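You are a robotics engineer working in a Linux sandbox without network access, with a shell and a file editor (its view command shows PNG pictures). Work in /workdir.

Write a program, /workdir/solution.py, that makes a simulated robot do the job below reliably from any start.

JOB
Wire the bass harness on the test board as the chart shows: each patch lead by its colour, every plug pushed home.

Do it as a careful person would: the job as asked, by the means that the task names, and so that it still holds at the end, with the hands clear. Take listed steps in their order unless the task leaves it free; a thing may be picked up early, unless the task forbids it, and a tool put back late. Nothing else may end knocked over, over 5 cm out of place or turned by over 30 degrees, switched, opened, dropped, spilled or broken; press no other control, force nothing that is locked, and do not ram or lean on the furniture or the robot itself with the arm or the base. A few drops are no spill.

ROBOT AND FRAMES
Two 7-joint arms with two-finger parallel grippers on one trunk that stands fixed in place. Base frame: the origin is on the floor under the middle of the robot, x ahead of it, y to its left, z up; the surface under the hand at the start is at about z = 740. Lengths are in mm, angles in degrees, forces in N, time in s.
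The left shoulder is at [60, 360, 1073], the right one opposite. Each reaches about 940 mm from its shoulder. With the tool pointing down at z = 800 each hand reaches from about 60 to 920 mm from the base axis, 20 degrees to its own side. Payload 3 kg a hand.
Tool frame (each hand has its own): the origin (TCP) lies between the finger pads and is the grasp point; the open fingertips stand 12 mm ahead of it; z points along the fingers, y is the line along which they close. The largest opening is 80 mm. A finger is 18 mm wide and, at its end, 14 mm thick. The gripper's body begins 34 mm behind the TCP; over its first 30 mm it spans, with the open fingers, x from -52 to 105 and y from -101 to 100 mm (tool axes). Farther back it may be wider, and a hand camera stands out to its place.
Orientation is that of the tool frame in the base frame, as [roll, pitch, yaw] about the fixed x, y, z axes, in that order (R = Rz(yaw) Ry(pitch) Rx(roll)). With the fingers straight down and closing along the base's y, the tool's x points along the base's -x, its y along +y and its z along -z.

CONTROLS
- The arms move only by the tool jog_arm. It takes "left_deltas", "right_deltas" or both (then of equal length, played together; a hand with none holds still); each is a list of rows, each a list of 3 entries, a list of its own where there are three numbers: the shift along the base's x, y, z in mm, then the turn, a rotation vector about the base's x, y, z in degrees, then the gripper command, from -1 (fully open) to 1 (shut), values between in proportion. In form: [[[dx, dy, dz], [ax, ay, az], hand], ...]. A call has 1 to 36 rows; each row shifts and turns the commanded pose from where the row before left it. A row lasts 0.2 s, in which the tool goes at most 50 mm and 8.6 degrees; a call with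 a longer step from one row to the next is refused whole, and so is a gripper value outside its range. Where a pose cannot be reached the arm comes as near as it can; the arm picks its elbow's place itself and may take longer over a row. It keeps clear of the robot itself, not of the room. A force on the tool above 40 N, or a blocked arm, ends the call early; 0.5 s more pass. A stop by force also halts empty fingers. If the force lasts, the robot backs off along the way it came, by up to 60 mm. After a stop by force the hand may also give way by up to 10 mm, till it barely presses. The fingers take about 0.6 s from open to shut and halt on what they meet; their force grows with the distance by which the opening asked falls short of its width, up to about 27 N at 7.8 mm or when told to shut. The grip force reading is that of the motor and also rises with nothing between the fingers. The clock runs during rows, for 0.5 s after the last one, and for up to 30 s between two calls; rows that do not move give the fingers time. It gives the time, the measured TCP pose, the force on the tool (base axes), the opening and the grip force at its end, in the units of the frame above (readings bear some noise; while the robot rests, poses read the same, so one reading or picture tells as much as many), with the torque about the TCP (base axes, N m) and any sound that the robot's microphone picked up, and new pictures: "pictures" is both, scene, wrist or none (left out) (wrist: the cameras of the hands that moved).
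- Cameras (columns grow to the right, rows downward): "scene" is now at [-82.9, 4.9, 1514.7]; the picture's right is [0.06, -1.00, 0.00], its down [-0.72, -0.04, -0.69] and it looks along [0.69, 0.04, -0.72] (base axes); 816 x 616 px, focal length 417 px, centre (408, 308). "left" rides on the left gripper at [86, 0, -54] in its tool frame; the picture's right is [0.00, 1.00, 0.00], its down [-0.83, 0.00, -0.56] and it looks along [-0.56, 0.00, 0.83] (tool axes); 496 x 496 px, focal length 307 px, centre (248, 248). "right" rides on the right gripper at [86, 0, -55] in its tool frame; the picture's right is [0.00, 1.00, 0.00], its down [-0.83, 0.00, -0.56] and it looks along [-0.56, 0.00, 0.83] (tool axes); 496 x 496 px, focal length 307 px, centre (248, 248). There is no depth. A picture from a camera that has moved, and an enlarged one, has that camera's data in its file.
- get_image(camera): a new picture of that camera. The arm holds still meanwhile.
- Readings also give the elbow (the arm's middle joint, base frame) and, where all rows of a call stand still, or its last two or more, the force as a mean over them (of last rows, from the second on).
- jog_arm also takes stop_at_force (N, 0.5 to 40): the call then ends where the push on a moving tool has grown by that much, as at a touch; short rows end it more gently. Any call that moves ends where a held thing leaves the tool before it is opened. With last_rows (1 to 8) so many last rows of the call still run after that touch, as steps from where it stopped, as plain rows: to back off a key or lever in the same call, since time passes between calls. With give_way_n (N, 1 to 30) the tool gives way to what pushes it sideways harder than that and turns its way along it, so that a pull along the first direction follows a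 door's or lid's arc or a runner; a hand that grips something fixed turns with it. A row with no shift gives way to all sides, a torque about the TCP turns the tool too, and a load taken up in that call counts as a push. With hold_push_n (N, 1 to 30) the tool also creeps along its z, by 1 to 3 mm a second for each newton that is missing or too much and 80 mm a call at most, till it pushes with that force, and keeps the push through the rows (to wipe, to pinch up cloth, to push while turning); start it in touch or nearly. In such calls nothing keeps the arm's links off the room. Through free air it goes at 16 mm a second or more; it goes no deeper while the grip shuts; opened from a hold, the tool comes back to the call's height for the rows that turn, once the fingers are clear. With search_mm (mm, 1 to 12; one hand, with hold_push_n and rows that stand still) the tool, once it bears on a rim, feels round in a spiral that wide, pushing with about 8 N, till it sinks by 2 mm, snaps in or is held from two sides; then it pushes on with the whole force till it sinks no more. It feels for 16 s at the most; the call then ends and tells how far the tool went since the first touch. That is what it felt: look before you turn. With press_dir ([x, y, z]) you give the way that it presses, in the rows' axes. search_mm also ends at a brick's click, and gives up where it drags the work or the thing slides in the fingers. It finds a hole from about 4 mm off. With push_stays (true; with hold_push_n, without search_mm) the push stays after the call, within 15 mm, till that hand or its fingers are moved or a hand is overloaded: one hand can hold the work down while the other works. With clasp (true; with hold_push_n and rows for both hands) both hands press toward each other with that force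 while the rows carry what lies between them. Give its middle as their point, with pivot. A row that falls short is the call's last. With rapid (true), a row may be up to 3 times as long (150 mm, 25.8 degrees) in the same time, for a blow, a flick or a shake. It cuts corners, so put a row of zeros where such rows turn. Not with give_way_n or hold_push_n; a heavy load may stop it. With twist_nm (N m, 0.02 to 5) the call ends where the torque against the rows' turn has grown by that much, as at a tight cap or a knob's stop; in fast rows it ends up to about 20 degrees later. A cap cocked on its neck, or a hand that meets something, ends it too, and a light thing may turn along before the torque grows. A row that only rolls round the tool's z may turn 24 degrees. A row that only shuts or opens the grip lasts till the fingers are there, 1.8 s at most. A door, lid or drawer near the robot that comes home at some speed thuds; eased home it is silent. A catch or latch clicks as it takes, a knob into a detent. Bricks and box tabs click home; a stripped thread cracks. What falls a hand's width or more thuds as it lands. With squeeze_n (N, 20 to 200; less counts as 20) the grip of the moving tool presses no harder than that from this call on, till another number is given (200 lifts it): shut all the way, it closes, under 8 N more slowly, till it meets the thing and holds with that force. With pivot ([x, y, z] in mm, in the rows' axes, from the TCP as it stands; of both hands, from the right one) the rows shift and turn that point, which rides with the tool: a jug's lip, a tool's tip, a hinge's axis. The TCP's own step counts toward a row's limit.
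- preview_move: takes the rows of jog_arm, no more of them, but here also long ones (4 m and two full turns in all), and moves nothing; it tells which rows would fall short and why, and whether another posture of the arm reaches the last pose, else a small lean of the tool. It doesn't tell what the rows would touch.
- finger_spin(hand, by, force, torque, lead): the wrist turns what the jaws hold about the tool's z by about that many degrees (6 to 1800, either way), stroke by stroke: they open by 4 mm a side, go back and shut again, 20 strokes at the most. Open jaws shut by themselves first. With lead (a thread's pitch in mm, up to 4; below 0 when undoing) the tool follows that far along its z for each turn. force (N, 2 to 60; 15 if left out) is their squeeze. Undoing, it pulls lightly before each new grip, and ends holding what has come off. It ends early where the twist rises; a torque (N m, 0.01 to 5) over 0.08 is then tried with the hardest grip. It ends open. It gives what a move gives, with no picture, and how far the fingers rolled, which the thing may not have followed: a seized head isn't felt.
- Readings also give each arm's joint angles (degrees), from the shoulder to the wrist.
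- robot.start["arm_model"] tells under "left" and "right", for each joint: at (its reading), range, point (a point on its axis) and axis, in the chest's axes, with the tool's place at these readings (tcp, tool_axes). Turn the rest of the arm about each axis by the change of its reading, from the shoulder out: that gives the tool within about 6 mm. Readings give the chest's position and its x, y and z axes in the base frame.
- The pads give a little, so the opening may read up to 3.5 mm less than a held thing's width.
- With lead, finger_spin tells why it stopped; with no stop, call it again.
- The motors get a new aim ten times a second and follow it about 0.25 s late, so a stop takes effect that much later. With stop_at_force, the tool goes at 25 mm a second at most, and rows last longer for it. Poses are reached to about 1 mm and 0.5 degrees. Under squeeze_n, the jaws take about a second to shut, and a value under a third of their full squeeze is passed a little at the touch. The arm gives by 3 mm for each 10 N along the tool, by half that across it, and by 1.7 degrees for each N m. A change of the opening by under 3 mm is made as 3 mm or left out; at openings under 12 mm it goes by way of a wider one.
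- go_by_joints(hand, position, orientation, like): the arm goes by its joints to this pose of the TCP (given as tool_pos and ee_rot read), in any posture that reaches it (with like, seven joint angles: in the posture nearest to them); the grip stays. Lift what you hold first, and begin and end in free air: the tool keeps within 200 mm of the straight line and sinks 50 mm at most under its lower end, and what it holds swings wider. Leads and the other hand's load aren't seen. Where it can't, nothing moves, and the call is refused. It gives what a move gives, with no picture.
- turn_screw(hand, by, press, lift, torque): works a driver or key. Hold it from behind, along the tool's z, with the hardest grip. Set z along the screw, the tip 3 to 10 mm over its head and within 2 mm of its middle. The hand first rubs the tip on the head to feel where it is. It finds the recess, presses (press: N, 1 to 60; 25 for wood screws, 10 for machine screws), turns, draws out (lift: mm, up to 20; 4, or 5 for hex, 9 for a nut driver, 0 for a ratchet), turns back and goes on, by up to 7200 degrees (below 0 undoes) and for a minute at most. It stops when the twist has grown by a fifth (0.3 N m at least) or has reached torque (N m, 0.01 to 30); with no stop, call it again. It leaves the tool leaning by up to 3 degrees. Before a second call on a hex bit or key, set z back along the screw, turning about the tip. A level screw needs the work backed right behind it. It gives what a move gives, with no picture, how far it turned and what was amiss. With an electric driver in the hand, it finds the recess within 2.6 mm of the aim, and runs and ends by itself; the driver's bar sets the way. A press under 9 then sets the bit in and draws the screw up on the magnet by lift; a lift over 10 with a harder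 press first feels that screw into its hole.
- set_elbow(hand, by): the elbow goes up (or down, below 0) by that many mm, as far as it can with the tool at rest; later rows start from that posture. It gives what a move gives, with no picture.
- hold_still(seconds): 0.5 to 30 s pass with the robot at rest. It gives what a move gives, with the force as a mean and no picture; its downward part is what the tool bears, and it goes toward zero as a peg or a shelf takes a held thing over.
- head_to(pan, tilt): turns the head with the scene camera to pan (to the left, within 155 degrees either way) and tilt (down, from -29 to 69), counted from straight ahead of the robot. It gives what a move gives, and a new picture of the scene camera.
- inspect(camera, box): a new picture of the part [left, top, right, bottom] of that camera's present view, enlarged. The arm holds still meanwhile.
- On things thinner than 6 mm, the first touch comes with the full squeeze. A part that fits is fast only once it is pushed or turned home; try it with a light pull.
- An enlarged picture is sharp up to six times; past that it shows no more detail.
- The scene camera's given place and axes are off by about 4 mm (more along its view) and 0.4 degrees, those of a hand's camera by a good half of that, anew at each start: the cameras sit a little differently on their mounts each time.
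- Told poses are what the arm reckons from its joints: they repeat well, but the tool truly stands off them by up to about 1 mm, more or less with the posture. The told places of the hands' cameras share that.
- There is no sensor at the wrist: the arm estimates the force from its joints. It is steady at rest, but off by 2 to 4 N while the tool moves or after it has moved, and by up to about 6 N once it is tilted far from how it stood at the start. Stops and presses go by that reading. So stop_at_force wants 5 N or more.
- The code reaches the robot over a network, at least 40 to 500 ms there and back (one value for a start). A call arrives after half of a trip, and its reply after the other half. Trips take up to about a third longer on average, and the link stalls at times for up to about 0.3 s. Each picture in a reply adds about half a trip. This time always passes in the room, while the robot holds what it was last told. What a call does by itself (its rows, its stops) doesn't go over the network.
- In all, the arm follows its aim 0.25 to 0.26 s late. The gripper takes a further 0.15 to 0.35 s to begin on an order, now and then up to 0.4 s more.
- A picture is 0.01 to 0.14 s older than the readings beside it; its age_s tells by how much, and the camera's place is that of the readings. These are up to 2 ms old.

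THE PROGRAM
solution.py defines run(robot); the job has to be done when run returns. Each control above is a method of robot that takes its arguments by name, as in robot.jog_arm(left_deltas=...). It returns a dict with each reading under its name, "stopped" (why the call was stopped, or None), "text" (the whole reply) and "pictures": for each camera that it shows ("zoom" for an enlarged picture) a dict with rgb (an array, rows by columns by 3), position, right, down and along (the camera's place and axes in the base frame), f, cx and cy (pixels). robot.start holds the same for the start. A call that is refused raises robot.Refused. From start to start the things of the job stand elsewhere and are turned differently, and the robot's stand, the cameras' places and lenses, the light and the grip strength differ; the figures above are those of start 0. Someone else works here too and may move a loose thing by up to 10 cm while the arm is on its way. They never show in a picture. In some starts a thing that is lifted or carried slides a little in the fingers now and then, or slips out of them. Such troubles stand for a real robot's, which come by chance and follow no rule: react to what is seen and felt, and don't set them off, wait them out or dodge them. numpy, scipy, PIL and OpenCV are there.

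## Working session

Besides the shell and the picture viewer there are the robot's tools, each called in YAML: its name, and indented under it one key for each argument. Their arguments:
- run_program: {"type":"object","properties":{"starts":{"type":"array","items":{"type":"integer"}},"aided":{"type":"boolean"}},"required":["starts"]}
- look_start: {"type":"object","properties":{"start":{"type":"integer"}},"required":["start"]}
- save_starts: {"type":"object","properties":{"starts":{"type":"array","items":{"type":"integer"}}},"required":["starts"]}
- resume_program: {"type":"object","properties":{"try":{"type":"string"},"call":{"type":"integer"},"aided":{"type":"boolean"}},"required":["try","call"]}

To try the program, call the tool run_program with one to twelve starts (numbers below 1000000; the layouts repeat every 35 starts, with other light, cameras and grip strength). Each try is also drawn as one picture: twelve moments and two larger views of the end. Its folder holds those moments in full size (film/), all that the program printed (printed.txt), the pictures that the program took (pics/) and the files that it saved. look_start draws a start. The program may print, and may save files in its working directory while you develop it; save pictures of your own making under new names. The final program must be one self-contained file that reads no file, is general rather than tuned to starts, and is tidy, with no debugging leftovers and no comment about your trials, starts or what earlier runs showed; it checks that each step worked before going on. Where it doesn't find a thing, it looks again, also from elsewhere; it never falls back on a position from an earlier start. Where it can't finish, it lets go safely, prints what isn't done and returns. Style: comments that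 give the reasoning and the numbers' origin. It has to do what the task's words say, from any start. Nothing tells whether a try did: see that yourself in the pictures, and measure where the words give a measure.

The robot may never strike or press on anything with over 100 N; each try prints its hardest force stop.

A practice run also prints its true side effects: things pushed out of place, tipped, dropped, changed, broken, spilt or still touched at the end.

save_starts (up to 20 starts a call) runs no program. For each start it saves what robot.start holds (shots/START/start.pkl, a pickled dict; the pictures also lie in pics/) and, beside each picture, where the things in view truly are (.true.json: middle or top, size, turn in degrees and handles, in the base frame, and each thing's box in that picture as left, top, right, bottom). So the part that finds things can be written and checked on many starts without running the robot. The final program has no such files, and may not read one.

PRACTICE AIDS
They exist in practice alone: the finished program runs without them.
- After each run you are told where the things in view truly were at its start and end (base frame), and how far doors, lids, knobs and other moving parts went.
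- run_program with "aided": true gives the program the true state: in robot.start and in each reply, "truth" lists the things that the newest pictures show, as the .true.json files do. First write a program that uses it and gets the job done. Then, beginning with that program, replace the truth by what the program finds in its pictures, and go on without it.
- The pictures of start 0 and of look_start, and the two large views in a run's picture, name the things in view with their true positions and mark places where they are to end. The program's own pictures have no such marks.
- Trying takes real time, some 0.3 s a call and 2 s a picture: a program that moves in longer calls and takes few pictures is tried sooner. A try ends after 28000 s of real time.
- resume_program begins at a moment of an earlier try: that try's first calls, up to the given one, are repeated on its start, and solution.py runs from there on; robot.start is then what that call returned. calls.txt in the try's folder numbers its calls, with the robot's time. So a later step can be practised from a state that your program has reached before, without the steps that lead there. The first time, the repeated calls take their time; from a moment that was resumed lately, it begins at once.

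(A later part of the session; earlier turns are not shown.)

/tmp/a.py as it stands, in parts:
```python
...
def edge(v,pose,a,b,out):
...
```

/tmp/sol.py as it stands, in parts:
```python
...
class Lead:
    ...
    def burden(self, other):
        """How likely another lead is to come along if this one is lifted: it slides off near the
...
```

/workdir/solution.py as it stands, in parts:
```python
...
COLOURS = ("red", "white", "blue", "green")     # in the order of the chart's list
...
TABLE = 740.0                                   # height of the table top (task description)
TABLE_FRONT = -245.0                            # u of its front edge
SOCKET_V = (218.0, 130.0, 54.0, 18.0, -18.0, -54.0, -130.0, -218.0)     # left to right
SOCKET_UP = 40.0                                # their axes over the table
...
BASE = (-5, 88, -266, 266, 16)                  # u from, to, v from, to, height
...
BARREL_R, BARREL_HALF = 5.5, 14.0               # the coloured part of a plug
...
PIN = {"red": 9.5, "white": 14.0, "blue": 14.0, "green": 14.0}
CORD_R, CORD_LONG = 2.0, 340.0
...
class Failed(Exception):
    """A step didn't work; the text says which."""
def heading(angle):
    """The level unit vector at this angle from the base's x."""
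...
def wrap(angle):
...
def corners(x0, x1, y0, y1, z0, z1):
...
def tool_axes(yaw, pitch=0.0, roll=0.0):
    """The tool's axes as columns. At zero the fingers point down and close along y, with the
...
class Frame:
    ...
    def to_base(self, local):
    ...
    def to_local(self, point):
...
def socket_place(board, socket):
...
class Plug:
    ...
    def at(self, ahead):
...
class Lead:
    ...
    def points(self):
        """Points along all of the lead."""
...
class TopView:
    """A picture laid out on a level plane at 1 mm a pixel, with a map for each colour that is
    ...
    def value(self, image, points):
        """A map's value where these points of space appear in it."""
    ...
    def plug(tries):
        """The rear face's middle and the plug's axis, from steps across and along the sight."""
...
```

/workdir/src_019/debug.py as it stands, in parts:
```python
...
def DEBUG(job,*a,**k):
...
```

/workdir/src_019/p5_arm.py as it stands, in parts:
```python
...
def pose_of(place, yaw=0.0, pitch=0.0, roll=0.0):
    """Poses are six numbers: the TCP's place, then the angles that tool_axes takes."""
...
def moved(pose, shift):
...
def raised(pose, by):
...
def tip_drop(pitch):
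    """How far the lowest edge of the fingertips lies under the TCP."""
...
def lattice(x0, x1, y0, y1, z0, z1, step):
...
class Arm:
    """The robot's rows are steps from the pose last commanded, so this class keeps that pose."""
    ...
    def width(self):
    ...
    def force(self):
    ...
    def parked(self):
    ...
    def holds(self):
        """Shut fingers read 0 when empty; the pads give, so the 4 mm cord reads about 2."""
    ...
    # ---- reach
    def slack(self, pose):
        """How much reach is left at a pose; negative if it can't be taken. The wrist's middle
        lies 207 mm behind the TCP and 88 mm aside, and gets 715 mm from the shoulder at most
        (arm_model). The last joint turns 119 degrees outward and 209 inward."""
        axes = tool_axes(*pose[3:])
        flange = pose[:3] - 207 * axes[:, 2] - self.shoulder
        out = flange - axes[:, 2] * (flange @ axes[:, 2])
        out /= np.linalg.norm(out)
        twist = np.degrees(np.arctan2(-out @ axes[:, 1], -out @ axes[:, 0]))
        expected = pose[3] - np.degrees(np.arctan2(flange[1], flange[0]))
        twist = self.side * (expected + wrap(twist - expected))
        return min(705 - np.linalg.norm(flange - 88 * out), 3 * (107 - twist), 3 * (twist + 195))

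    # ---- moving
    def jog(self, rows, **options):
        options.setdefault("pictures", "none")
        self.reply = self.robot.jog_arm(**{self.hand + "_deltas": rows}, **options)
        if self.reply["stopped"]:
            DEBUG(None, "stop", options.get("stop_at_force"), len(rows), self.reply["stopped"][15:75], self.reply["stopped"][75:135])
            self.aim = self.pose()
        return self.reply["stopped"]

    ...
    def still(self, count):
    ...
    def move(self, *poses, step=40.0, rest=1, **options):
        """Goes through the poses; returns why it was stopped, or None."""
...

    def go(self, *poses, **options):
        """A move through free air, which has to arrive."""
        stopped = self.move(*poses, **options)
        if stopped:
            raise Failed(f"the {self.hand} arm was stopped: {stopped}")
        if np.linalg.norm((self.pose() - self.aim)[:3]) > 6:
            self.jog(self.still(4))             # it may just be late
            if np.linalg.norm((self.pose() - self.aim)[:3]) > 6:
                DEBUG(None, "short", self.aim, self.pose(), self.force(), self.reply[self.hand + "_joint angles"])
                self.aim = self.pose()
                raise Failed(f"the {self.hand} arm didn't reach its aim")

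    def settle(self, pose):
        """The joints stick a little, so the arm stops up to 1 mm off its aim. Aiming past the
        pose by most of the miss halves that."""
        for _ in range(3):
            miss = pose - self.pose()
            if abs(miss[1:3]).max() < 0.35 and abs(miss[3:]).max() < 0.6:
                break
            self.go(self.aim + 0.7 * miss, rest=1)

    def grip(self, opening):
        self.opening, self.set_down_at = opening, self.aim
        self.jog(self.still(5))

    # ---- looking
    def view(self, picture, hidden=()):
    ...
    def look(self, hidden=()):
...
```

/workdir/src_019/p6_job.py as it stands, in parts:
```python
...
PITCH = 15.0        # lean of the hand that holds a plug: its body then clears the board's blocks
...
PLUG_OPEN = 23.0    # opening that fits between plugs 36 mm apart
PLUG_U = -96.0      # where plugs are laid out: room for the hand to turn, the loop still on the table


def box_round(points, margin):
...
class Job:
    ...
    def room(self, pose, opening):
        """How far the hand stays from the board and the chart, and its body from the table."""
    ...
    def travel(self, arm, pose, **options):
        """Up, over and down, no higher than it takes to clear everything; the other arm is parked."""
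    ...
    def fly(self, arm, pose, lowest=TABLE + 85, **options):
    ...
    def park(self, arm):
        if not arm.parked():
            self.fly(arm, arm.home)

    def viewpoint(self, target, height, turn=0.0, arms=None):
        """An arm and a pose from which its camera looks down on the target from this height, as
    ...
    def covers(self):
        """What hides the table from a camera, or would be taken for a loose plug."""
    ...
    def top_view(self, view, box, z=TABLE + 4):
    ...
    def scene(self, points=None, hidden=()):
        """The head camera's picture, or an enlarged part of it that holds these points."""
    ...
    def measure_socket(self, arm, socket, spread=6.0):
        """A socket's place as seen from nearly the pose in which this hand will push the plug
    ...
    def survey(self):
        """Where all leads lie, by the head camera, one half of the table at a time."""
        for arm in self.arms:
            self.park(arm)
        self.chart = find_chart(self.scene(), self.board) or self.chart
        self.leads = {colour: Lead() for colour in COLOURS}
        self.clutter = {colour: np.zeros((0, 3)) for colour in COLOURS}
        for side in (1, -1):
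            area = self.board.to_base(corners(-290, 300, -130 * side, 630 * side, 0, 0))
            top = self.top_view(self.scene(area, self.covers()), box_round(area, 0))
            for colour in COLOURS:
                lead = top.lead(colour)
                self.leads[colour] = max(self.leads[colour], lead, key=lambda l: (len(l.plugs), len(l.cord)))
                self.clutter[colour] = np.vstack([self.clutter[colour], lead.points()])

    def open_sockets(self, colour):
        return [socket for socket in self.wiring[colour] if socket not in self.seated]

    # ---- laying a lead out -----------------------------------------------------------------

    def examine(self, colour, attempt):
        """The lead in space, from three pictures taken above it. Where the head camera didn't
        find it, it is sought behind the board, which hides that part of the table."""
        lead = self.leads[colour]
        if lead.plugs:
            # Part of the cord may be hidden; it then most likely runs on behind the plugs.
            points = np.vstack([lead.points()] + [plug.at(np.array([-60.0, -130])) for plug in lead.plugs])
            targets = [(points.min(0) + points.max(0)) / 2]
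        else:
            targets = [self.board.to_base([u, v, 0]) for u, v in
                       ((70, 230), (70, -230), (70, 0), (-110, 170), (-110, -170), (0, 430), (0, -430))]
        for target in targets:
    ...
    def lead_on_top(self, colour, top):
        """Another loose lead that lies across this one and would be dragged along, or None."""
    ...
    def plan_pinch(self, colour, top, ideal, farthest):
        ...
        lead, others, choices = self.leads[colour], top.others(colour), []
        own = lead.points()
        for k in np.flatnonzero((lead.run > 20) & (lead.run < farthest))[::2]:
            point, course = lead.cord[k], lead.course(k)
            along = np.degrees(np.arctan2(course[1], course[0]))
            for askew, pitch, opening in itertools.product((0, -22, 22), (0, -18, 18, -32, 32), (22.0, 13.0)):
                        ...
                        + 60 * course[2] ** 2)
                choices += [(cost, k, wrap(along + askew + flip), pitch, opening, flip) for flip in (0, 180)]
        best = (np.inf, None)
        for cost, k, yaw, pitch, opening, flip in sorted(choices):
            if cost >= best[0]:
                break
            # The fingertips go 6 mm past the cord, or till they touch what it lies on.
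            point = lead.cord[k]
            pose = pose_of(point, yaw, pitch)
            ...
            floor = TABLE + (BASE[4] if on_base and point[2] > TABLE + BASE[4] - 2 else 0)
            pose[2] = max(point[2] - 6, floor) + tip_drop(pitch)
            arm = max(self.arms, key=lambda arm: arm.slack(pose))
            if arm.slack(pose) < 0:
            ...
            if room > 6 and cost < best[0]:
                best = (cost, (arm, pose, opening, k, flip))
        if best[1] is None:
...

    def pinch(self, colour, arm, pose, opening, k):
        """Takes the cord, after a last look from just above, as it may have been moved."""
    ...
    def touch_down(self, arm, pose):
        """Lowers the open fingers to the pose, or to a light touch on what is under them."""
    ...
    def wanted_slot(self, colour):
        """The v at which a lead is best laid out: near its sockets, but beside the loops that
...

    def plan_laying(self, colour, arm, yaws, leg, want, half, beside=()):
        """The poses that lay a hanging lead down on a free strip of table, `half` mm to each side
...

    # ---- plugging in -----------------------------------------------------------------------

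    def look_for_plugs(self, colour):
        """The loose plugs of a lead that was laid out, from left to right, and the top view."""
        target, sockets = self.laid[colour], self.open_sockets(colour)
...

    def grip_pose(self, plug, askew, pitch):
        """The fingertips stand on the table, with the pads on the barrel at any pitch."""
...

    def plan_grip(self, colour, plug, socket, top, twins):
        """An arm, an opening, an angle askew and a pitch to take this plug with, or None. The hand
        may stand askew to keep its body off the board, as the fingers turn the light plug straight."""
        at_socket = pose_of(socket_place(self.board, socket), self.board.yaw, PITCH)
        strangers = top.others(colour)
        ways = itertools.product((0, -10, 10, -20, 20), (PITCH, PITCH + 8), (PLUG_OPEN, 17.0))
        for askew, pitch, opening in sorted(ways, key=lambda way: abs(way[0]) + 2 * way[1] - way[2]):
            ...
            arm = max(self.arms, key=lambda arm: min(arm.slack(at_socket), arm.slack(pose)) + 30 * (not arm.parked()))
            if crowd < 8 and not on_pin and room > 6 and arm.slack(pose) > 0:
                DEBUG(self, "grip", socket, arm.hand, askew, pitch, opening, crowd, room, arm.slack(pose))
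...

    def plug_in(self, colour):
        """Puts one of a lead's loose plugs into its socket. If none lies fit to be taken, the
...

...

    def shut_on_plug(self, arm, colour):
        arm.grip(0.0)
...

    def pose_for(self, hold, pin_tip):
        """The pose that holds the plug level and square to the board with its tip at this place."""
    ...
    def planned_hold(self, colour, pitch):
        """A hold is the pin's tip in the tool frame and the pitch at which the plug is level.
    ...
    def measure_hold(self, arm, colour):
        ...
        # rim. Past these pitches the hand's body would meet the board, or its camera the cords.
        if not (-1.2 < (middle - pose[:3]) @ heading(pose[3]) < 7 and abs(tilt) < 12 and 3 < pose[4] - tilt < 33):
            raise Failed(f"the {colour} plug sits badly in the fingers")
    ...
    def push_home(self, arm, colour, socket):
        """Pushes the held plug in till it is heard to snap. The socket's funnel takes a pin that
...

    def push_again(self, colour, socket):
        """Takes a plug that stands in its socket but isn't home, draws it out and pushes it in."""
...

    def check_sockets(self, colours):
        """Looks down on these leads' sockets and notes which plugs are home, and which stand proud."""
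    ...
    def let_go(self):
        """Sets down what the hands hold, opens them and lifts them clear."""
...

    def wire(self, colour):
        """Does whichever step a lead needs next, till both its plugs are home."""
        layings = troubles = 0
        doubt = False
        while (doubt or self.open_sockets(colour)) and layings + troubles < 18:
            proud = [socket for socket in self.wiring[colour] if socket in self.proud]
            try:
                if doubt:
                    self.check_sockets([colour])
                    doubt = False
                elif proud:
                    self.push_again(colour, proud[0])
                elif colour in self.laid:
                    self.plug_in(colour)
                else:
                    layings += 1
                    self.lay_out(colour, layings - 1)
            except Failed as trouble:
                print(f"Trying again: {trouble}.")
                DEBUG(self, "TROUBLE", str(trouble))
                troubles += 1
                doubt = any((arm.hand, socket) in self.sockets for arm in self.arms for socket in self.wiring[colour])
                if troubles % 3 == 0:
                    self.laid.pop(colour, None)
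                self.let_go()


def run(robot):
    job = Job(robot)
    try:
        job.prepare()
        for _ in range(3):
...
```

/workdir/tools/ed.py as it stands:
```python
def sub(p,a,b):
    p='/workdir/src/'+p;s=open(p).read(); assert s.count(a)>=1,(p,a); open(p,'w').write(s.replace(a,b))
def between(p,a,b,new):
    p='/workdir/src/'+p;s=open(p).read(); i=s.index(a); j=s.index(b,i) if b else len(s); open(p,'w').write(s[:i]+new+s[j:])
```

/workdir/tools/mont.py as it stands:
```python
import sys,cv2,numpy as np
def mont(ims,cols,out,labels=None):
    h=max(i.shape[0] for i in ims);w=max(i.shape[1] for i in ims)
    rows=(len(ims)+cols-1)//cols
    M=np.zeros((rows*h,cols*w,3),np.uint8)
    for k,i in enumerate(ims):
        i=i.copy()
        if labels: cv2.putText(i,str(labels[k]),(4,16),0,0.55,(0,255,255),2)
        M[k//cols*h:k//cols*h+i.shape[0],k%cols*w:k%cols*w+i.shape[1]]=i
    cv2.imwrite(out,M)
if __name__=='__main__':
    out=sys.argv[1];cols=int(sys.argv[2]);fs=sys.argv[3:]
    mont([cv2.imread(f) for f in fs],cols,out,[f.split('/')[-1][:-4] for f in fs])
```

View /workdir/v/a.png

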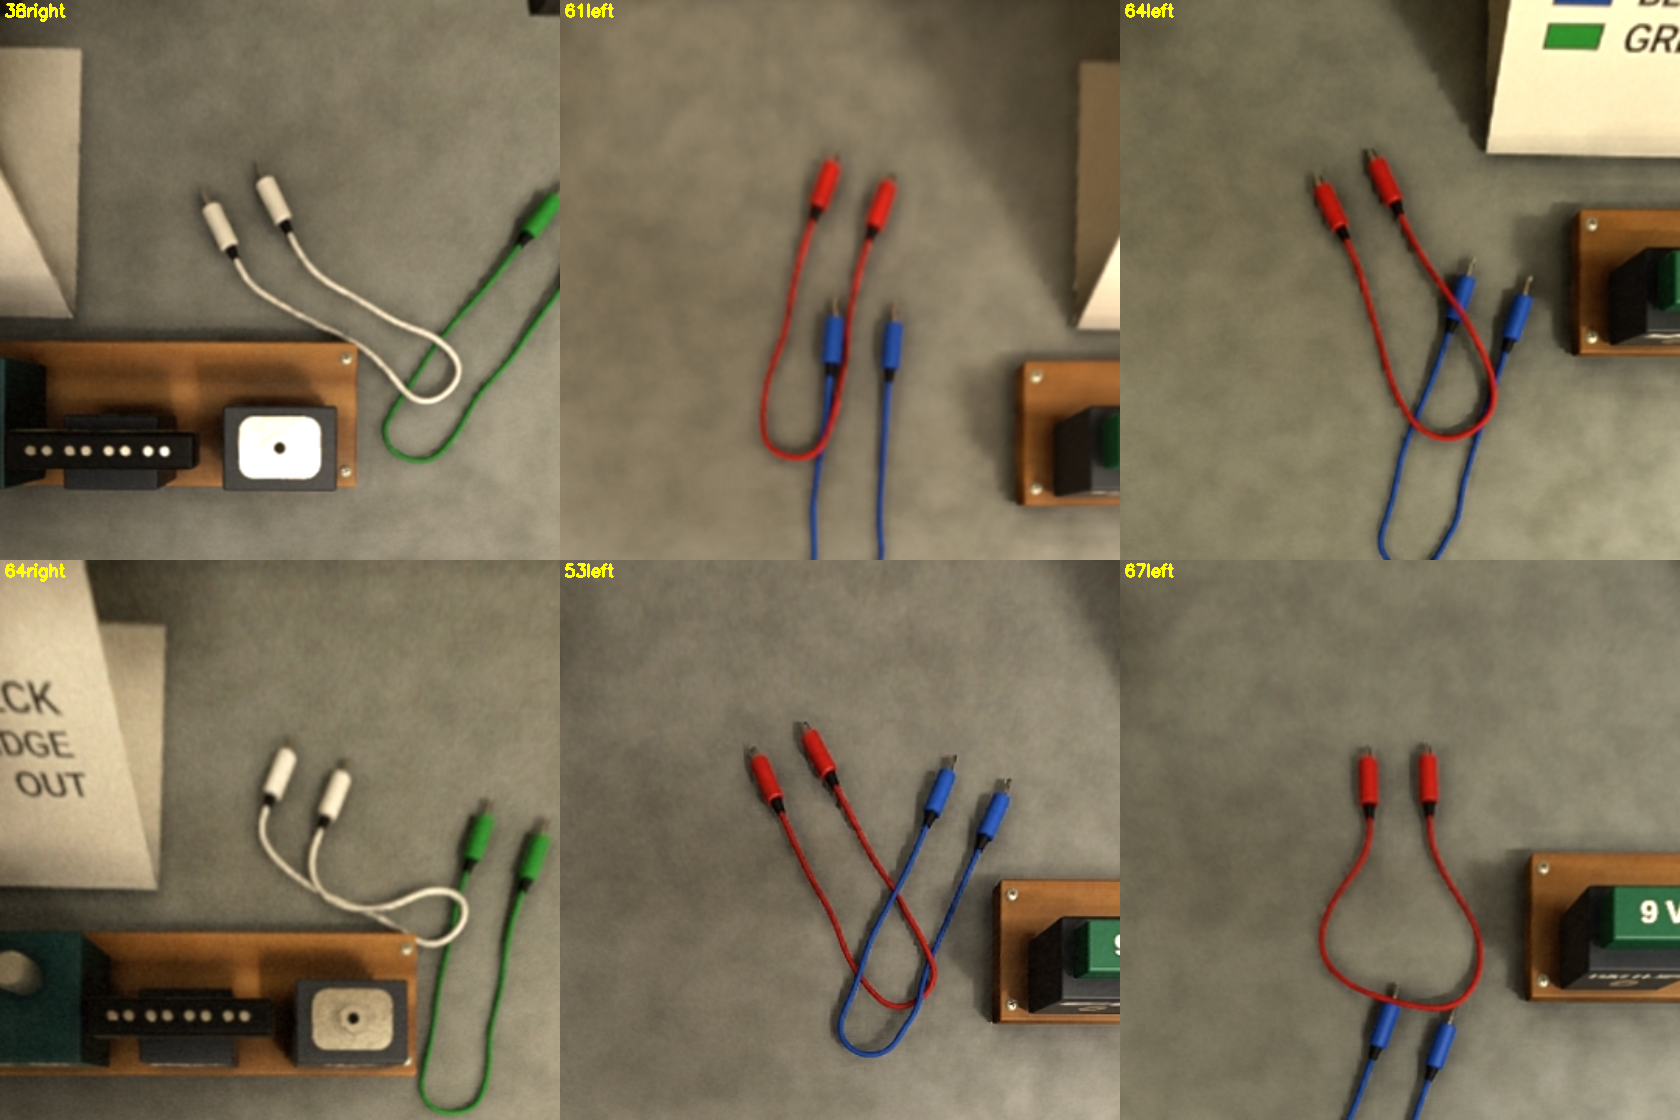

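```bash
cd /workdir && cat > /tmp/e2.py <<'EOF'
import sys;sys.path.insert(0,'tools')
from ed import *
P='p5_arm.py'
between(P,'    def slack(self, pose):','    # ---- moving','''    def limits(self, pose):
        """How much is left at a pose of the arm's length, in mm, and of its last joint's range,
        in degrees. The wrist's middle lies 207 mm behind the TCP and 88 mm aside, and gets 715 mm
        from the shoulder at most; the joint turns 119 degrees outward and 209 inward (arm_model)."""
        axes = tool_axes(*pose[3:])
        flange = pose[:3] - 207 * axes[:, 2] - self.shoulder
        out = flange - axes[:, 2] * (flange @ axes[:, 2])
        out /= np.linalg.norm(out)
        twist = np.degrees(np.arctan2(-out @ axes[:, 1], -out @ axes[:, 0]))
        expected = pose[3] - np.degrees(np.arctan2(flange[1], flange[0]))
        twist = self.side * (expected + wrap(twist - expected))
        return 705 - np.linalg.norm(flange - 88 * out), min(107 - twist, twist + 195)

    def slack(self, pose):
        """How easily a pose is reached; negative if it isn't, or lies far across the trunk."""
        length, twist = self.limits(pose)
        return min(length, 3 * twist, 2 * (self.side * pose[1] + 300))

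    def within_reach(self, pose):
        """The pose, drawn level toward the shoulder as far as the arm's length demands."""
        inward = (self.shoulder - pose[:3]) * [1, 1, 0]
        nearer = (moved(pose, share * inward) for share in np.arange(0, 0.5, 0.01))
        return next((each for each in nearer if self.limits(each)[0] > 5), pose)

''')
between(P,'    def go(self','    def settle(','''    def miss(self):
        return np.linalg.norm((self.pose() - self.aim)[:3])

    def go(self, *poses, **options):
        """A move through free air, which has to arrive. After a stop under load the commanded
        pose is known to a few mm only; the miss in free air sets that right."""
        stopped = self.move(*poses, **options)
        if not stopped and self.miss() > 2.5:
            stopped = self.jog(self.still(3))   # it may just be late
        if not stopped and self.miss() > 2.5:
            DEBUG(None, "resync", self.aim, self.pose() - self.aim, self.force(), self.reply[self.hand + "_joint angles"])
            self.aim = self.pose()
            stopped = self.move(poses[-1], **{**options, "rest": 3})
        if stopped:
            raise Failed(f"the {self.hand} arm met with a force")
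        if self.miss() > 6:
            DEBUG(None, "short", self.aim, self.pose(), self.force(), self.reply[self.hand + "_joint angles"])
            self.aim = self.pose()
            raise Failed(f"the {self.hand} arm didn't reach its aim")

    def untwist(self):
        """Brings the arm home in its starting posture, if the shoulder has swung round."""
        joints = self.reply[self.hand + "_joint angles"]
        if max(abs(joints[0]), abs(joints[2])) > 110:
            self.move(self.within_reach(raised(self.aim, max(self.home[2] + 50 - self.aim[2], 0))))
            self.reply = self.robot.go_by_joints(
                hand=self.hand, position=self.home[:3].tolist(), like=list(self.robot.start[self.hand + "_joint angles"]),
                orientation=Rotation.from_matrix(tool_axes(*self.home[3:])).as_euler("xyz", degrees=True).tolist())
            DEBUG(None, "untwist", joints, self.reply[self.hand + "_joint angles"])
            self.aim = self.home
            self.aim = self.pose()

''')
sub(P,'''        self.opening, self.set_down_at = opening, self.aim
        self.jog(self.still(5))
''','''        self.opening, self.set_down_at = opening, self.aim
        if self.jog(self.still(5)):             # a jolt at the table halts the fingers halfway
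            self.jog(self.still(5))
''')

P='p6_job.py'
sub(P,'''the loop still on the table
''','''the loop still on the table
HANG, HANG_BACK = 380.0, 58.0   # a lead that hangs from one plug ends this far under and behind the TCP
''')
sub(P,'''        if not arm.parked():
            self.fly(arm, arm.home)
''','''        arm.untwist()
        if not arm.parked():
            self.fly(arm, arm.home)
''')
between(P,'        lead = top.lead(colour)\n        for other in COLOURS:','        choices += [(cost, k, wrap(','''        lead = top.lead(colour)
        for other in COLOURS:
            if other != colour and len(self.open_sockets(other)) == 2:
                other_lead = top.lead(other)
                if lead.burden(other_lead) > other_lead.burden(lead):
                    return other
        return None

    def plan_pinch(self, colour, top, ideal):
        """The best way to pinch the cord about `ideal` mm from a plug: with the fingers across
        it, only this cord between them, and the hand clear of the board and the chart."""
        lead, others, choices = self.leads[colour], top.others(colour), []
        own = lead.points()
        for k in np.flatnonzero((lead.run > 20) & (lead.run < CORD_LONG - 20))[::2]:
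            point, course = lead.cord[k], lead.course(k)
            along = np.degrees(np.arctan2(course[1], course[0]))
            for askew, pitch, opening in itertools.product((0, -22, 22), (0, -18, 18, -32, 32), (22.0, 13.0)):
                cost = (abs(lead.run[k] - ideal) + abs(askew) / 2 + abs(pitch) / 2 + (22 - opening)
                        + 60 * course[2] ** 2)
        ''')
sub(P,'pitch, opening, flip) for flip in (0, 180)]','pitch, opening) for flip in (0, 180)]')
sub(P,'for cost, k, yaw, pitch, opening, flip in sorted(choices):','for cost, k, yaw, pitch, opening in sorted(choices):')
sub(P,'best = (cost, (arm, pose, opening, k, flip))','best = (cost, (arm, pose, opening, k))')
sub(P,'go 6 mm past the cord','go 9 mm past the cord')
sub(P,'max(point[2] - 6, floor)','max(point[2] - 9, floor)')

between(P,'    def plan_laying(','    # ---- plugging in','''    def crowding(self, colour):
        """A function that tells how much a strip of table (u from, to, v from, to) lacks of the
        38 mm that it should keep from the other leads, so that fingers fit in between."""
        others = [self.board.to_local(self.clutter[other]) for other in COLOURS if other != colour]
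        for other in COLOURS:
            if other != colour and not self.open_sockets(other):
                ends = [SOCKET_V[socket] for socket in self.wiring[other]]
                others.append(lattice(-170, -40, min(ends), max(ends), 0, 0, 15))
        tree = spatial.cKDTree(np.vstack(others + [[[1e4, 1e4, 0]]])[:, :2])
        return lambda *strip: max(38 - tree.query(lattice(*strip, 0, 0, 12)[:, :2])[0].min(), 0)

    def plan_laying(self, colour, arm, yaw, leg):
        """The poses that lay a hanging lead down on a free strip of table. The hand sinks and
        draws back at once, so the plugs tip over with their pins toward the board."""
        crowd, want, high, choices = self.crowding(colour), self.wanted_slot(colour), leg + 40, []
        # Pins touch first, 11 mm ahead of where the barrels will lie. A long leg needs the
        # deeper table beside the board. The plugs hang 70 mm apart.
        for u, v in itertools.product((PLUG_U, PLUG_U + 25, 0.0, 60.0), np.arange(-480.0, 481, 5)):
            if (u < -50 or abs(v) > BASE[3] + 75) and u - leg > TABLE_FRONT - 35:
                choices.append((abs(v - want) + abs(u - PLUG_U) + 9 * crowd(u - 120, u + 25, v - 35, v + 35), u, v))
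        # The top of the loop lies across the way it is drawn.
        yaws = sorted(self.board.yaw + np.array([90, -90]), key=lambda each: abs(each - yaw))
        for (_, u, v), lean, yaw in itertools.product(sorted(choices), (0, 15, 30), yaws):
            # A leaning hand reaches farther across; it comes upright as it sinks.
            pitch = -lean * arm.side * np.sign(yaw)
            poses = [pose_of(self.board.to_base([u + 11 - back * high, v, max(up * high, 25)]), yaw, pitch * up)
                     for back, up in ((0, 1), (0.12, 0.83), (0.32, 0.64), (0.57, 0.38), (0.86, 0.1))]
            if all(arm.slack(pose) > 0 and self.room(pose, 24) > 10 for pose in poses):
                return poses
        raise Failed(f"there is no room to lay the {colour} lead down")

    def lay_out(self, colour, attempt, waiting=()):
        """Brings a loose lead to where its plugs can be taken, by the middle of its cord. If that
        hasn't helped, a plug is taken where it lies, or else the cord is pinched near one end,
        which draws the plugs apart."""
        self.survey()
        top = self.examine(colour, attempt)
        upper = self.lead_on_top(colour, top)
        if upper and upper not in waiting and attempt < 4:
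            self.lay_out(upper, attempt, (*waiting, colour))
            self.survey()
            top = self.examine(colour, attempt)
        lead = self.leads[colour]
        DEBUG(self, "lead", colour, len(lead.plugs), len(lead.cord), lead.run.max(initial=0), top=top, lead=lead)
        if attempt % 2 and not waiting and self.choose_plug(colour, lead.plugs, top):
            self.laid[colour] = np.mean([plug.place for plug in lead.plugs], 0)
            return
        middle = min(lead.run.max(initial=0), CORD_LONG / 2) if len(lead.plugs) == 2 else CORD_LONG / 2
        arm, pose, opening, k = self.plan_pinch(colour, top, 60 if attempt % 3 == 2 else middle)
        leg = max(lead.run[k], CORD_LONG - lead.run[k])
        path = self.plan_laying(colour, arm, pose[3], leg)
        DEBUG(self, "pinch whole", arm.hand, pose, opening, lead.run[k], path[0], top=top, lead=lead, k=k)
        self.pinch(colour, arm, pose, opening, k)
        self.carry(colour, arm, path)
        arm.grip(22.0)
        arm.go(raised(arm.aim, 60), step=20, rest=0)
        self.laid[colour] = path[-1][:3] + leg * heading(self.board.yaw)

    def carry(self, colour, arm, path):
        """Takes a held lead straight up till it hangs free, then before the board and along it,
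        and down the path. Should it slip, it falls far from the table's edge. A cord that has
        caught on something mustn't be torn, so the lift stops at 15 N."""
        self.laid.pop(colour, None)
        u, v, _ = self.board.to_local(arm.aim[:3])
        over = 95 if u > -25 and abs(v) < BASE[3] + 70 else 45      # the board is 84 mm high
        up = arm.within_reach(raised(arm.aim, path[0][2] + over - arm.aim[2]))
        u, v = self.board.to_local(path[0][:3])[0], self.board.to_local(up[:3])[1]
        front = arm.within_reach(pose_of(self.board.to_base([min(u, PLUG_U + 11), v, up[2] - TABLE]), *up[3:]))
        arm.go(up, step=5, rest=0, stop_at_force=15)
        if arm.holds():
            arm.go(front, arm.within_reach(raised(path[0], 45)), step=28, rest=4)
        if not arm.holds():
            raise Failed(f"the {colour} lead slipped out of the fingers")
        arm.set_down_at = pose_of([*path[-1][:2], TABLE + tip_drop(path[-1][4])], *path[-1][3:])
        arm.go(*path, step=18)

    def place_beside(self, colour, socket):
        """The cost and the v of the best place for a lead's other plug while one is in this
        socket: free, on the side of its own socket, and a natural loop's 80 mm away."""
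        crowd, v = self.crowding(colour), SOCKET_V[socket]
        side = np.sign(SOCKET_V[sum(self.wiring[colour]) - socket] - v)
        return min((abs(side * apart - 80) / 2 + 9 * crowd(PLUG_U - 60, PLUG_U + 25, v + apart, v + apart), v + apart)
                   for apart in np.r_[-160:-59:5, 60:161:5])

    def lay_other_end(self, colour, arm, socket):
        """Lets the whole lead hang from the held plug, which undoes any tangle, lays the other
        end down as in plan_laying, and comes round before the socket."""
        v, pitch = self.place_beside(colour, socket)[1], arm.aim[4]
        places = [[PLUG_U + 11 + HANG_BACK - back, v, HANG - down]
                  for back, down in ((0, 0), (25, 36), (67, 76), (120, 130), (150, 165))]
        path = [pose_of(self.board.to_base(place), self.board.yaw, pitch)
                for place in places + [[PLUG_U, SOCKET_V[socket], 90]]]
        DEBUG(self, "hang", socket, v, arm.hand, [int(arm.slack(p)) for p in path])
        self.carry(colour, arm, [arm.within_reach(pose) for pose in path])
        self.laid[colour] = self.board.to_base([PLUG_U, v, 0])

''')

between(P,'    def look_for_plugs(','    def grip_pose(','''    def socket_pose(self, socket):
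        return pose_of(socket_place(self.board, socket), self.board.yaw, PITCH)

    def look_for_plugs(self, colour):
        """The loose plugs of a lead that was laid out, from left to right, and the top view.
        The second look is from higher up; a seated plug may have drawn the other after it."""
        target, sockets = self.laid[colour], self.open_sockets(colour)
        arm = max(self.arms, key=lambda arm: min(arm.slack(self.socket_pose(sockets[0])),
                                                 arm.slack(pose_of(target, 0, PITCH)) - 20))
        for height in (200, 330):
            arm, pose = self.viewpoint(target, height, arms=[arm])
            arm.opening = 80.0
            self.travel(arm, pose, rest=2)
            top = self.top_view(arm.look(self.covers()), box_round([target], 0.75 * height), TABLE + BARREL_R)
            plugs = top.plugs(colour, len(sockets))
            if len(plugs) == len(sockets):
                break
            for socket in self.seated.intersection(self.wiring[colour]):
                target = (target + self.board.to_base([PLUG_U, SOCKET_V[socket], 0])) / 2
        return plugs, top

''')
sub(P,'''that was laid out, from left to right, and the top view.''','''that was laid out, and the top view.''')
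sub(P,'''        at_socket = pose_of(socket_place(self.board, socket), self.board.yaw, PITCH)
        strangers = top.others(colour)
''','''        at_socket, strangers = self.socket_pose(socket), top.others(colour)
''')
sub(P,'room > 6 and arm.slack(pose) > 0:','room > 6 and min(arm.slack(pose), arm.slack(at_socket) + 40) > 0:')
between(P,'    def plug_in(','    def shut_on_plug(','''    def choose_plug(self, colour, plugs, top):
        """The plug to take next, its socket, whether the other end has to be laid anew, and the
        grip; or None."""
        sockets, choices = self.open_sockets(colour), []
        plugs = sorted(plugs, key=lambda plug: -self.board.to_local(plug.place)[1])
        for k, socket in itertools.product(range(len(plugs)), sockets):
            # The shortest way disturbs the other plug least, unless it takes the cord over that plug.
            cost, others = abs(SOCKET_V[socket] - self.board.to_local(plugs[k].place)[1]), plugs[:k] + plugs[k + 1:]
            anew = len(sockets) == 2
            if anew and others and socket == sockets[k]:
                u, v, _ = self.board.to_local(others[0].place)
                outward = (SOCKET_V[socket] - v) * (1 - 2 * k)
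                anew = not (-180 < u < -45 and 33 < outward < 210 and abs(wrap(others[0].yaw - self.board.yaw)) < 70)
            choices.append((1000 + cost / 10 + self.place_beside(colour, socket)[0] if anew else cost, k, socket, anew, others))
        for _, k, socket, anew, others in sorted(choices):
            grip = self.plan_grip(colour, plugs[k], socket, top, others)
            if grip:
                return plugs[k], socket, anew, grip
        return None

    def plug_in(self, colour):
        """Puts one of a lead's loose plugs into its socket. If none lies fit to be taken, the
        lead is marked to be laid out anew."""
        plugs, top = self.look_for_plugs(colour)
        DEBUG(self, "plugs", colour, *[np.r_[self.board.to_local(p.place)[:2], p.yaw, 10 * p.score] for p in plugs], top=top, lead=Lead(plugs))
        choice = self.choose_plug(colour, plugs, top)
        if not choice:
            del self.laid[colour]
            return
        plug, socket, anew, (arm, *grip) = choice
        self.measure_socket(arm, socket)
        self.take_plug(colour, plug, arm, *grip)
        if anew:
            self.lay_other_end(colour, arm, socket)
        self.push_home(arm, colour, socket)
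        if not anew:
            self.laid[colour] = max(plugs, key=lambda each: each is not plug).place

    def take_plug(self, colour, plug, arm, opening, askew, pitch):
        """Grips a plug by its barrel and lifts it. A last look from just above tells if it has
        been moved meanwhile."""
        pose = self.grip_pose(plug, askew, pitch)
        arm.opening = opening
        self.travel(arm, raised(pose, 42), rest=2)
        top = TopView(arm.look(), box_round([plug.place], 70), TABLE + BARREL_R)
        shown = top.value(top.maps[colour], plug.at(np.arange(-6.0, 15, 4))[:, None]
                          + np.array([[-2], [2]]) * heading(plug.yaw + 90))
        DEBUG(self, "hover", int(100 * np.median(shown)), top=top)
        if np.median(shown) < 0.2:
            raise Failed(f"the {colour} plug isn't where it was")
        self.touch_down(arm, pose)
        self.shut_on_plug(arm, colour)
        arm.go(raised(arm.aim, 15), step=8, rest=0)
        arm.go(raised(arm.aim, SOCKET_UP + 5), step=22, rest=0)

''')
sub(P,'abs(tilt) < 12 and 3 < pose[4] - tilt < 33','abs(tilt) < 18 and 3 < pose[4] - tilt < 35')
between(P,'    def push_again(','    def check_sockets(','''    def unplug(self, colour, arm, socket):
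        """Takes a plug that stands in its socket and draws it straight out."""
        forward, gap = heading(self.board.yaw), self.proud.pop(socket, 0.0)
        hole = self.sockets.setdefault((arm.hand, socket), socket_place(self.board, socket))
        pose = self.pose_for(self.planned_hold(colour, PITCH), hole + (PIN[colour] - gap) * forward)
        arm.opening = PLUG_OPEN
        self.travel(arm, raised(pose, 35))
        arm.go(pose, step=4, stop_at_force=9)
        self.shut_on_plug(arm, colour)
        arm.set_down_at = pose_of(self.board.to_base([PLUG_U, SOCKET_V[socket], tip_drop(PITCH)]), self.board.yaw, PITCH)
        self.seated.discard(socket)
        arm.go(moved(pose, -28 * forward), step=2, rest=0)
        DEBUG(self, "unplugged", socket, arm.width(), arm.force(), arm.reply["text"][-60:])

    def push_again(self, colour, socket):
        """For a plug that stands in its socket but isn't home."""
        arm = max(self.arms, key=lambda arm: arm.slack(self.socket_pose(socket)))
        self.unplug(colour, arm, socket)
        self.push_home(arm, colour, socket)

    def start_over(self, colour):
        """For a lead with one plug home and the other where it can't be taken or seen."""
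        self.survey()
        socket = min(self.wiring[colour], key=lambda socket: self.place_beside(colour, socket)[0])
        seated = self.seated.intersection(self.wiring[colour]).pop()
        arm = max(self.arms, key=lambda arm: min(arm.slack(self.socket_pose(each)) for each in (socket, seated)))
        if socket != seated:
            self.measure_socket(arm, socket)
        self.unplug(colour, arm, seated)
        self.lay_other_end(colour, arm, socket)
        self.push_home(arm, colour, socket)

''')
between(P,'    def wire(','def run(','''    def wire(self, colour):
        """Does whichever step a lead needs next, till both its plugs are home."""
        layings = troubles = 0
        doubt = False
        while (doubt or self.open_sockets(colour)) and layings + troubles < 12:
            proud = [socket for socket in self.wiring[colour] if socket in self.proud]
            try:
                if doubt:
                    self.check_sockets([colour])
                    doubt = False
                elif proud:
                    self.push_again(colour, proud[0])
                elif colour in self.laid:
                    self.plug_in(colour)
                elif len(self.open_sockets(colour)) == 1:
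                    layings += 1
                    self.start_over(colour)
                else:
                    layings += 1
                    self.lay_out(colour, layings - 1)
            except (Failed, self.robot.Refused) as trouble:
                print(f"Trying again: {trouble}.")
                DEBUG(self, "TROUBLE", str(trouble))
                troubles += 1
                doubt = any((arm.hand, socket) in self.sockets for arm in self.arms for socket in self.wiring[colour])
                if troubles % 3 == 0:
                    self.laid.pop(colour, None)
                self.let_go()


''')
EOF
python3 /tmp/e2.py && cat > /tmp/exp.py <<'EOF'

# experiment: start over after each lead's first plug
_plug_in=Job.plug_in; _done=set()
def _pi(self,colour):
    _plug_in(self,colour)
    if len(self.open_sockets(colour))==1 and colour not in _done:
        _done.add(colour); self.laid.pop(colour,None)
Job.plug_in=_pi
_go=Arm.go
_carry=Job.carry
def _c(self,colour,arm,path):
    if len(path)<6: return _carry(self,colour,arm,path)
    def go(*poses,**o):
        if len(poses)==6:
            for k,p in enumerate(poses):
                _go(arm,p,**o)
                if k in (0,2,4,5) and colour in ('red','blue'):
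                    v=self.scene(self.board.to_base(corners(-260,60,-100 if colour=='red' else -300,300 if colour=='red' else 100,0,330)))
                    cv2.imwrite('s_%s_%d.png'%(colour,k),v.rgb[...,::-1].astype(np.uint8))
        else: _go(arm,*poses,**o)
    arm.go=go
    try: _carry(self,colour,arm,path)
    finally: del arm.go
Job.carry=_c
EOF
cat >> src/debug.py <<'EOF'
    if job and max(m.reply['t'] for m in job.arms)>TMAX and a[0]=='TROUBLE': raise Failed('debug time cap')
TMAX=1500
EOF
tools/build.sh && cat /tmp/exp.py >> solution.py && sed -i 's/^TMAX=1500/TMAX=450/' solution.py && python3 -c "import solution" && sed -n '/def plan_pinch/,/best = (np.inf/p' src/p6_job.py
```

```text
    def plan_pinch(self, colour, top, ideal):
        """The best way to pinch the cord about `ideal` mm from a plug: with the fingers across
        it, only this cord between them, and the hand clear of the board and the chart."""
        lead, others, choices = self.leads[colour], top.others(colour), []
        own = lead.points()
        for k in np.flatnonzero((lead.run > 20) & (lead.run < CORD_LONG - 20))[::2]:
            point, course = lead.cord[k], lead.course(k)
            along = np.degrees(np.arctan2(course[1], course[0]))
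            for askew, pitch, opening in itertools.product((0, -22, 22), (0, -18, 18, -32, 32), (22.0, 13.0)):
                cost = (abs(lead.run[k] - ideal) + abs(askew) / 2 + abs(pitch) / 2 + (22 - opening)
                        + 60 * course[2] ** 2)
                choices += [(cost, k, wrap(along + askew + flip), pitch, opening) for flip in (0, 180)]
        best = (np.inf, None)
```

run_program:
  starts: [1,5,9]

```text
start 1: the program ran to its end; ended at 870 s after 418 calls; force stops 1, the hardest at 40 N; side effects: none; picture: runs/020_start1/film.png
truly, at the start (base frame, mm): red patch lead middle [791.0, 385.0, 743.0]; red plug middle [894.0, 377.0, 746.0], turned -105.0 degrees; red plug middle [884.0, 340.0, 746.0], turned -105.0 degrees; white patch lead middle [811.0, -430.0, 743.0]; white plug middle [886.0, -359.0, 746.0], turned -57.0 degrees; white plug middle [906.0, -391.0, 746.0], turned -57.0 degrees; blue patch lead middle [684.0, 274.0, 743.0]; blue plug middle [788.0, 295.0, 746.0], turned -89.0 degrees; blue plug middle [789.0, 257.0, 746.0], turned -89.0 degrees; green patch lead middle [641.0, -420.0, 743.0]; green plug middle [741.0, -455.0, 746.0], turned -120.0 degrees; green plug middle [723.0, -488.0, 746.0], turned -120.0 degrees
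truly, at the end (base frame, mm): red patch lead middle [639.0, 71.0, 760.0]; red plug middle [729.0, -11.0, 780.0], turned 90.0 degrees; red plug middle [729.0, 153.0, 780.0], turned 90.0 degrees; white patch lead middle [634.0, 9.0, 762.0]; white plug middle [731.0, -47.0, 780.0], turned 90.0 degrees; white plug middle [731.0, 65.0, 780.0], turned 90.0 degrees; blue patch lead middle [640.0, -151.0, 767.0]; blue plug middle [731.0, -83.0, 780.0], turned 90.0 degrees; blue plug middle [731.0, -195.0, 780.0], turned 84.0 degrees; green patch lead middle [639.0, -193.0, 761.0]; green plug middle [731.0, -119.0, 780.0], turned -90.0 degrees; green plug middle [731.0, -283.0, 780.0], turned -90.0 degrees
All eight plugs are home.

start 5: the program ran to its end; ended at 941 s after 417 calls; force stops 3, the hardest at 40 N; side effects: none; picture: runs/020_start5/film.png
truly, at the start (base frame, mm): red patch lead middle [681.0, 401.0, 743.0]; red plug middle [771.0, 351.0, 746.0], turned -130.0 degrees; red plug middle [747.0, 322.0, 746.0], turned -130.0 degrees; white patch lead middle [603.0, -370.0, 743.0]; white plug middle [709.0, -375.0, 746.0], turned -103.0 degrees; white plug middle [700.0, -412.0, 746.0], turned -103.0 degrees; blue patch lead middle [748.0, 287.0, 743.0]; blue plug middle [855.0, 297.0, 746.0], turned -99.0 degrees; blue plug middle [848.0, 259.0, 746.0], turned -99.0 degrees; green patch lead middle [643.0, -455.0, 743.0]; green plug middle [742.0, -493.0, 746.0], turned -122.0 degrees; green plug middle [722.0, -526.0, 746.0], turned -122.0 degrees
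truly, at the end (base frame, mm): red patch lead middle [640.0, 72.0, 758.0]; red plug middle [729.0, -11.0, 780.0], turned 90.0 degrees; red plug middle [729.0, 153.0, 780.0], turned 90.0 degrees; white patch lead middle [633.0, 13.0, 760.0]; white plug middle [731.0, 65.0, 780.0], turned -90.0 degrees; white plug middle [732.0, -47.0, 780.0], turned -90.0 degrees; blue patch lead middle [641.0, -152.0, 766.0]; blue plug middle [732.0, -83.0, 780.0], turned 90.0 degrees; blue plug middle [732.0, -195.0, 780.0], turned -38.0 degrees; green patch lead middle [639.0, -193.0, 761.0]; green plug middle [732.0, -119.0, 780.0], turned -90.0 degrees; green plug middle [732.0, -283.0, 780.0], turned -90.0 degrees
All eight plugs are home.

start 9: the program ran to its end; ended at 961 s after 482 calls; force stops 2, the hardest at 40 N; side effects: none; picture: runs/020_start9/film.png
truly, at the start (base frame, mm): red patch lead middle [560.0, 365.0, 744.0]; red plug middle [647.0, 421.0, 746.0], turned -69.0 degrees; red plug middle [661.0, 385.0, 746.0], turned -67.0 degrees; white patch lead middle [772.0, -350.0, 743.0]; white plug middle [843.0, -271.0, 746.0], turned -53.0 degrees; white plug middle [867.0, -301.0, 746.0], turned -52.0 degrees; blue patch lead middle [520.0, 361.0, 744.0]; blue plug middle [621.0, 327.0, 746.0], turned -119.0 degrees; blue plug middle [600.0, 294.0, 746.0], turned -119.0 degrees; green patch lead middle [619.0, -486.0, 743.0]; green plug middle [714.0, -439.0, 746.0], turned -74.0 degrees; green plug middle [725.0, -476.0, 746.0], turned -74.0 degrees
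truly, at the end (base frame, mm): red patch lead middle [488.0, 355.0, 745.0]; red plug middle [520.0, 268.0, 746.0], turned 38.0 degrees; red plug middle [542.0, 277.0, 746.0], turned 60.0 degrees; white patch lead middle [584.0, 60.0, 759.0]; white plug middle [681.0, 3.0, 780.0], turned 90.0 degrees; white plug middle [681.0, 115.0, 780.0], turned 90.0 degrees; blue patch lead middle [583.0, -89.0, 761.0]; blue plug middle [682.0, -145.0, 780.0], turned 90.0 degrees; blue plug middle [681.0, -33.0, 780.0], turned 90.0 degrees; green patch lead middle [590.0, -155.0, 764.0]; green plug middle [681.0, -69.0, 780.0], turned 90.0 degrees; green plug middle [682.0, -233.0, 780.0], turned -90.0 degrees
Trying again: the fingers missed the red cord.
Trying again: the fingers came down on something.
Trying again: the fingers came down on something.
Trying again: the fingers came down on something.
Trying again: the fingers came down on something.
Trying again: the fingers came down on something.
Stopped: debug time cap.
Not done, these leads aren't home: red.
```

```bash
cd /workdir && python3 tools/lg.py 20 1 | cut -c1-130 | head -42; for s in 5 9; do echo == $s; python3 tools/lg.py 20 $s | grep "plugs\|hang\|TROUBLE\|resync\|unplug\|pinch\| stop" | cut -c1-130; done
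```

```text
1 t40 lead red 2 190 166
2 t40 pinch whole left [724 403 752 76 0 0] 22 166 [657 69 953 -89 -0 0]
3    stop None 5 1 passed its limit at 40  N (the readings a
4 t52 pinched 2.2 [0 -1 0.3 -0.2 0 0.1]
5 t82 plugs red [-99 111 2 11] [-103 173 4 11]
6 t82 grip 0 left 0 15 23 0 25 189
7 t85 hover 124
10 t95 held [2.6 -0.2 -8.5] 0.8 10
12 t103 push 0 OK
13 t126 unplugged 0 9.9 [0.1 -0.2 0.7] [-5.2 42]
== 5
2 t45 pinch whole left [625 445 752 51 0 0] 22 167 [657 70 952 -89 -0 0]
3    stop None 5 1 passed its limit at 40  N (the readings a
4 t57 pinched 2.2 [-0.9 -1.7 0.2 -0.3 -0.2 0.1]
5 t88 plugs red [-99 111 4 11] [-104 169 0 11]
13 t139 unplugged 0 10 [-1.1 0.7 0] [-2.2 43]
== 9
2 t52 pinch whole left [469 408 752 6.1 0 0] 22 150 [631 -165 969 -90 -0 0]
4 t63 pinched 1.5 [-0.9 -0.4 0.5 -0.1 -0 -0.1]
5    resync [626 -160 1014 -90 0 0] [0.4 -0.2 -2.7 0.2 0.2 -0.2] [-0.5 -0.8 -1.1] [32 48 18 55 -14 77 -42]
7 t106 pinch whole left [495 389 752 1.1 0 0] 22 143 [632 119 976 -90 -0 0]
9 t115 pinched 2.2 [-0.1 0.1 0.6 -0.4 -0.3 0]
10 t145 plugs red [-136 108 -10 11] [-136 87 -20 11]
20 t158 pinch whole left [398 148 754 52 -18 0] 22 159 [607 119 960 -90 -0 0]
21 t170 pinched 0 [0.7 0.5 0.5 -0.3 0.3 0.1]
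22 t170 TROUBLE the fingers missed the red cord
27 t190 pinch whole left [477 107 752 -26 0 0] 22 59 [763 329 1060 -90 -0 0]
28 t201 pinched 2.6 [-0.2 0.3 0.6 0.1 0.1 -0]
29 t237 plugs red
30    resync [532 238 988 0 -21 0] [0.3 1.7 1.9 0 0.4 0] [-1.2 -1.4 -0.3] [10 6.6 1.8 119 4.4 73 10]
36 t252 pinch whole left [486 425 754 -7.9 -18 0] 22 167 [607 119 952 -90 -0 0]
38 t260 TROUBLE the fingers came down on something
43 t279 pinch whole left [491 423 752 -39 0 0] 22 158 [607 119 961 -90 -0 0]
45 t286 TROUBLE the fingers came down on something
54 t306 pinch whole left [482 330 753 -83 0 0] 22 59 [763 329 1060 -90 -0 0]
56 t318 pinched 2.6 [0.7 -1.8 -0.5 -0.2 -0 0]
57 t353 plugs red
59 t365 pinch whole left [493 424 752 -37 0 0] 22 157 [607 119 963 -90 -0 0]
60    resync [493 424 784 -37 0 0] [-0.3 0.6 2.6 -0.2 -0.1 0] [0.6 -1.8 -0.3] [2.8 18 -9 147 11 14 -54]
62 t376 TROUBLE the fingers came down on something
71 t395 pinch whole left [492 426 754 -9.6 -18 0] 22 161 [607 119 958 -90 -0 0]
73 t403 TROUBLE the fingers came down on something
75 t418 pinch whole right [713 -395 752 -50 0 0] 22 169 [607 -50 951 89 0 0]
76    stop None 5 1 passed its limit at 40  N (the readings
77 t429 pinched 2.2 [0 -0.6 0 -0.1 -0 0]
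78 t462 plugs white [-99 -6.3 -4 11] [-100 -73 -2 11]
86 t511 unplugged 1 10 [1.5 -0.7 -1] [-1.9 45]Traceback (most recent call last):
  File "/workdir/tools/lg.py", line 5, in <module>
    n=int(l.split()[0])
ValueError: invalid literal for int() with base 10: 'heard:'
Traceback (most recent call last):
  File "/workdir/tools/lg.py", line 5, in <module>
    n=int(l.split()[0])
ValueError: invalid literal for int() with base 10: 'heard:'
Traceback (most recent call last):
  File "/workdir/tools/lg.py", line 5, in <module>
    n=int(l.split()[0])
ValueError: invalid literal for int() with base 10: 'heard:'
```

```bash
cd /workdir && python3 - <<'EOF'
import sys,cv2,glob
sys.path.insert(0,'tools')
from mont import mont
fs=sorted(glob.glob('runs/020_start1/s_red*'))+sorted(glob.glob('runs/020_start1/s_blue*'))
mont([cv2.resize(cv2.imread(f),(476,360)) for f in fs],4,'v/a.png',[f[-14:] for f in fs])
EOF
```

```text
(no output)
```

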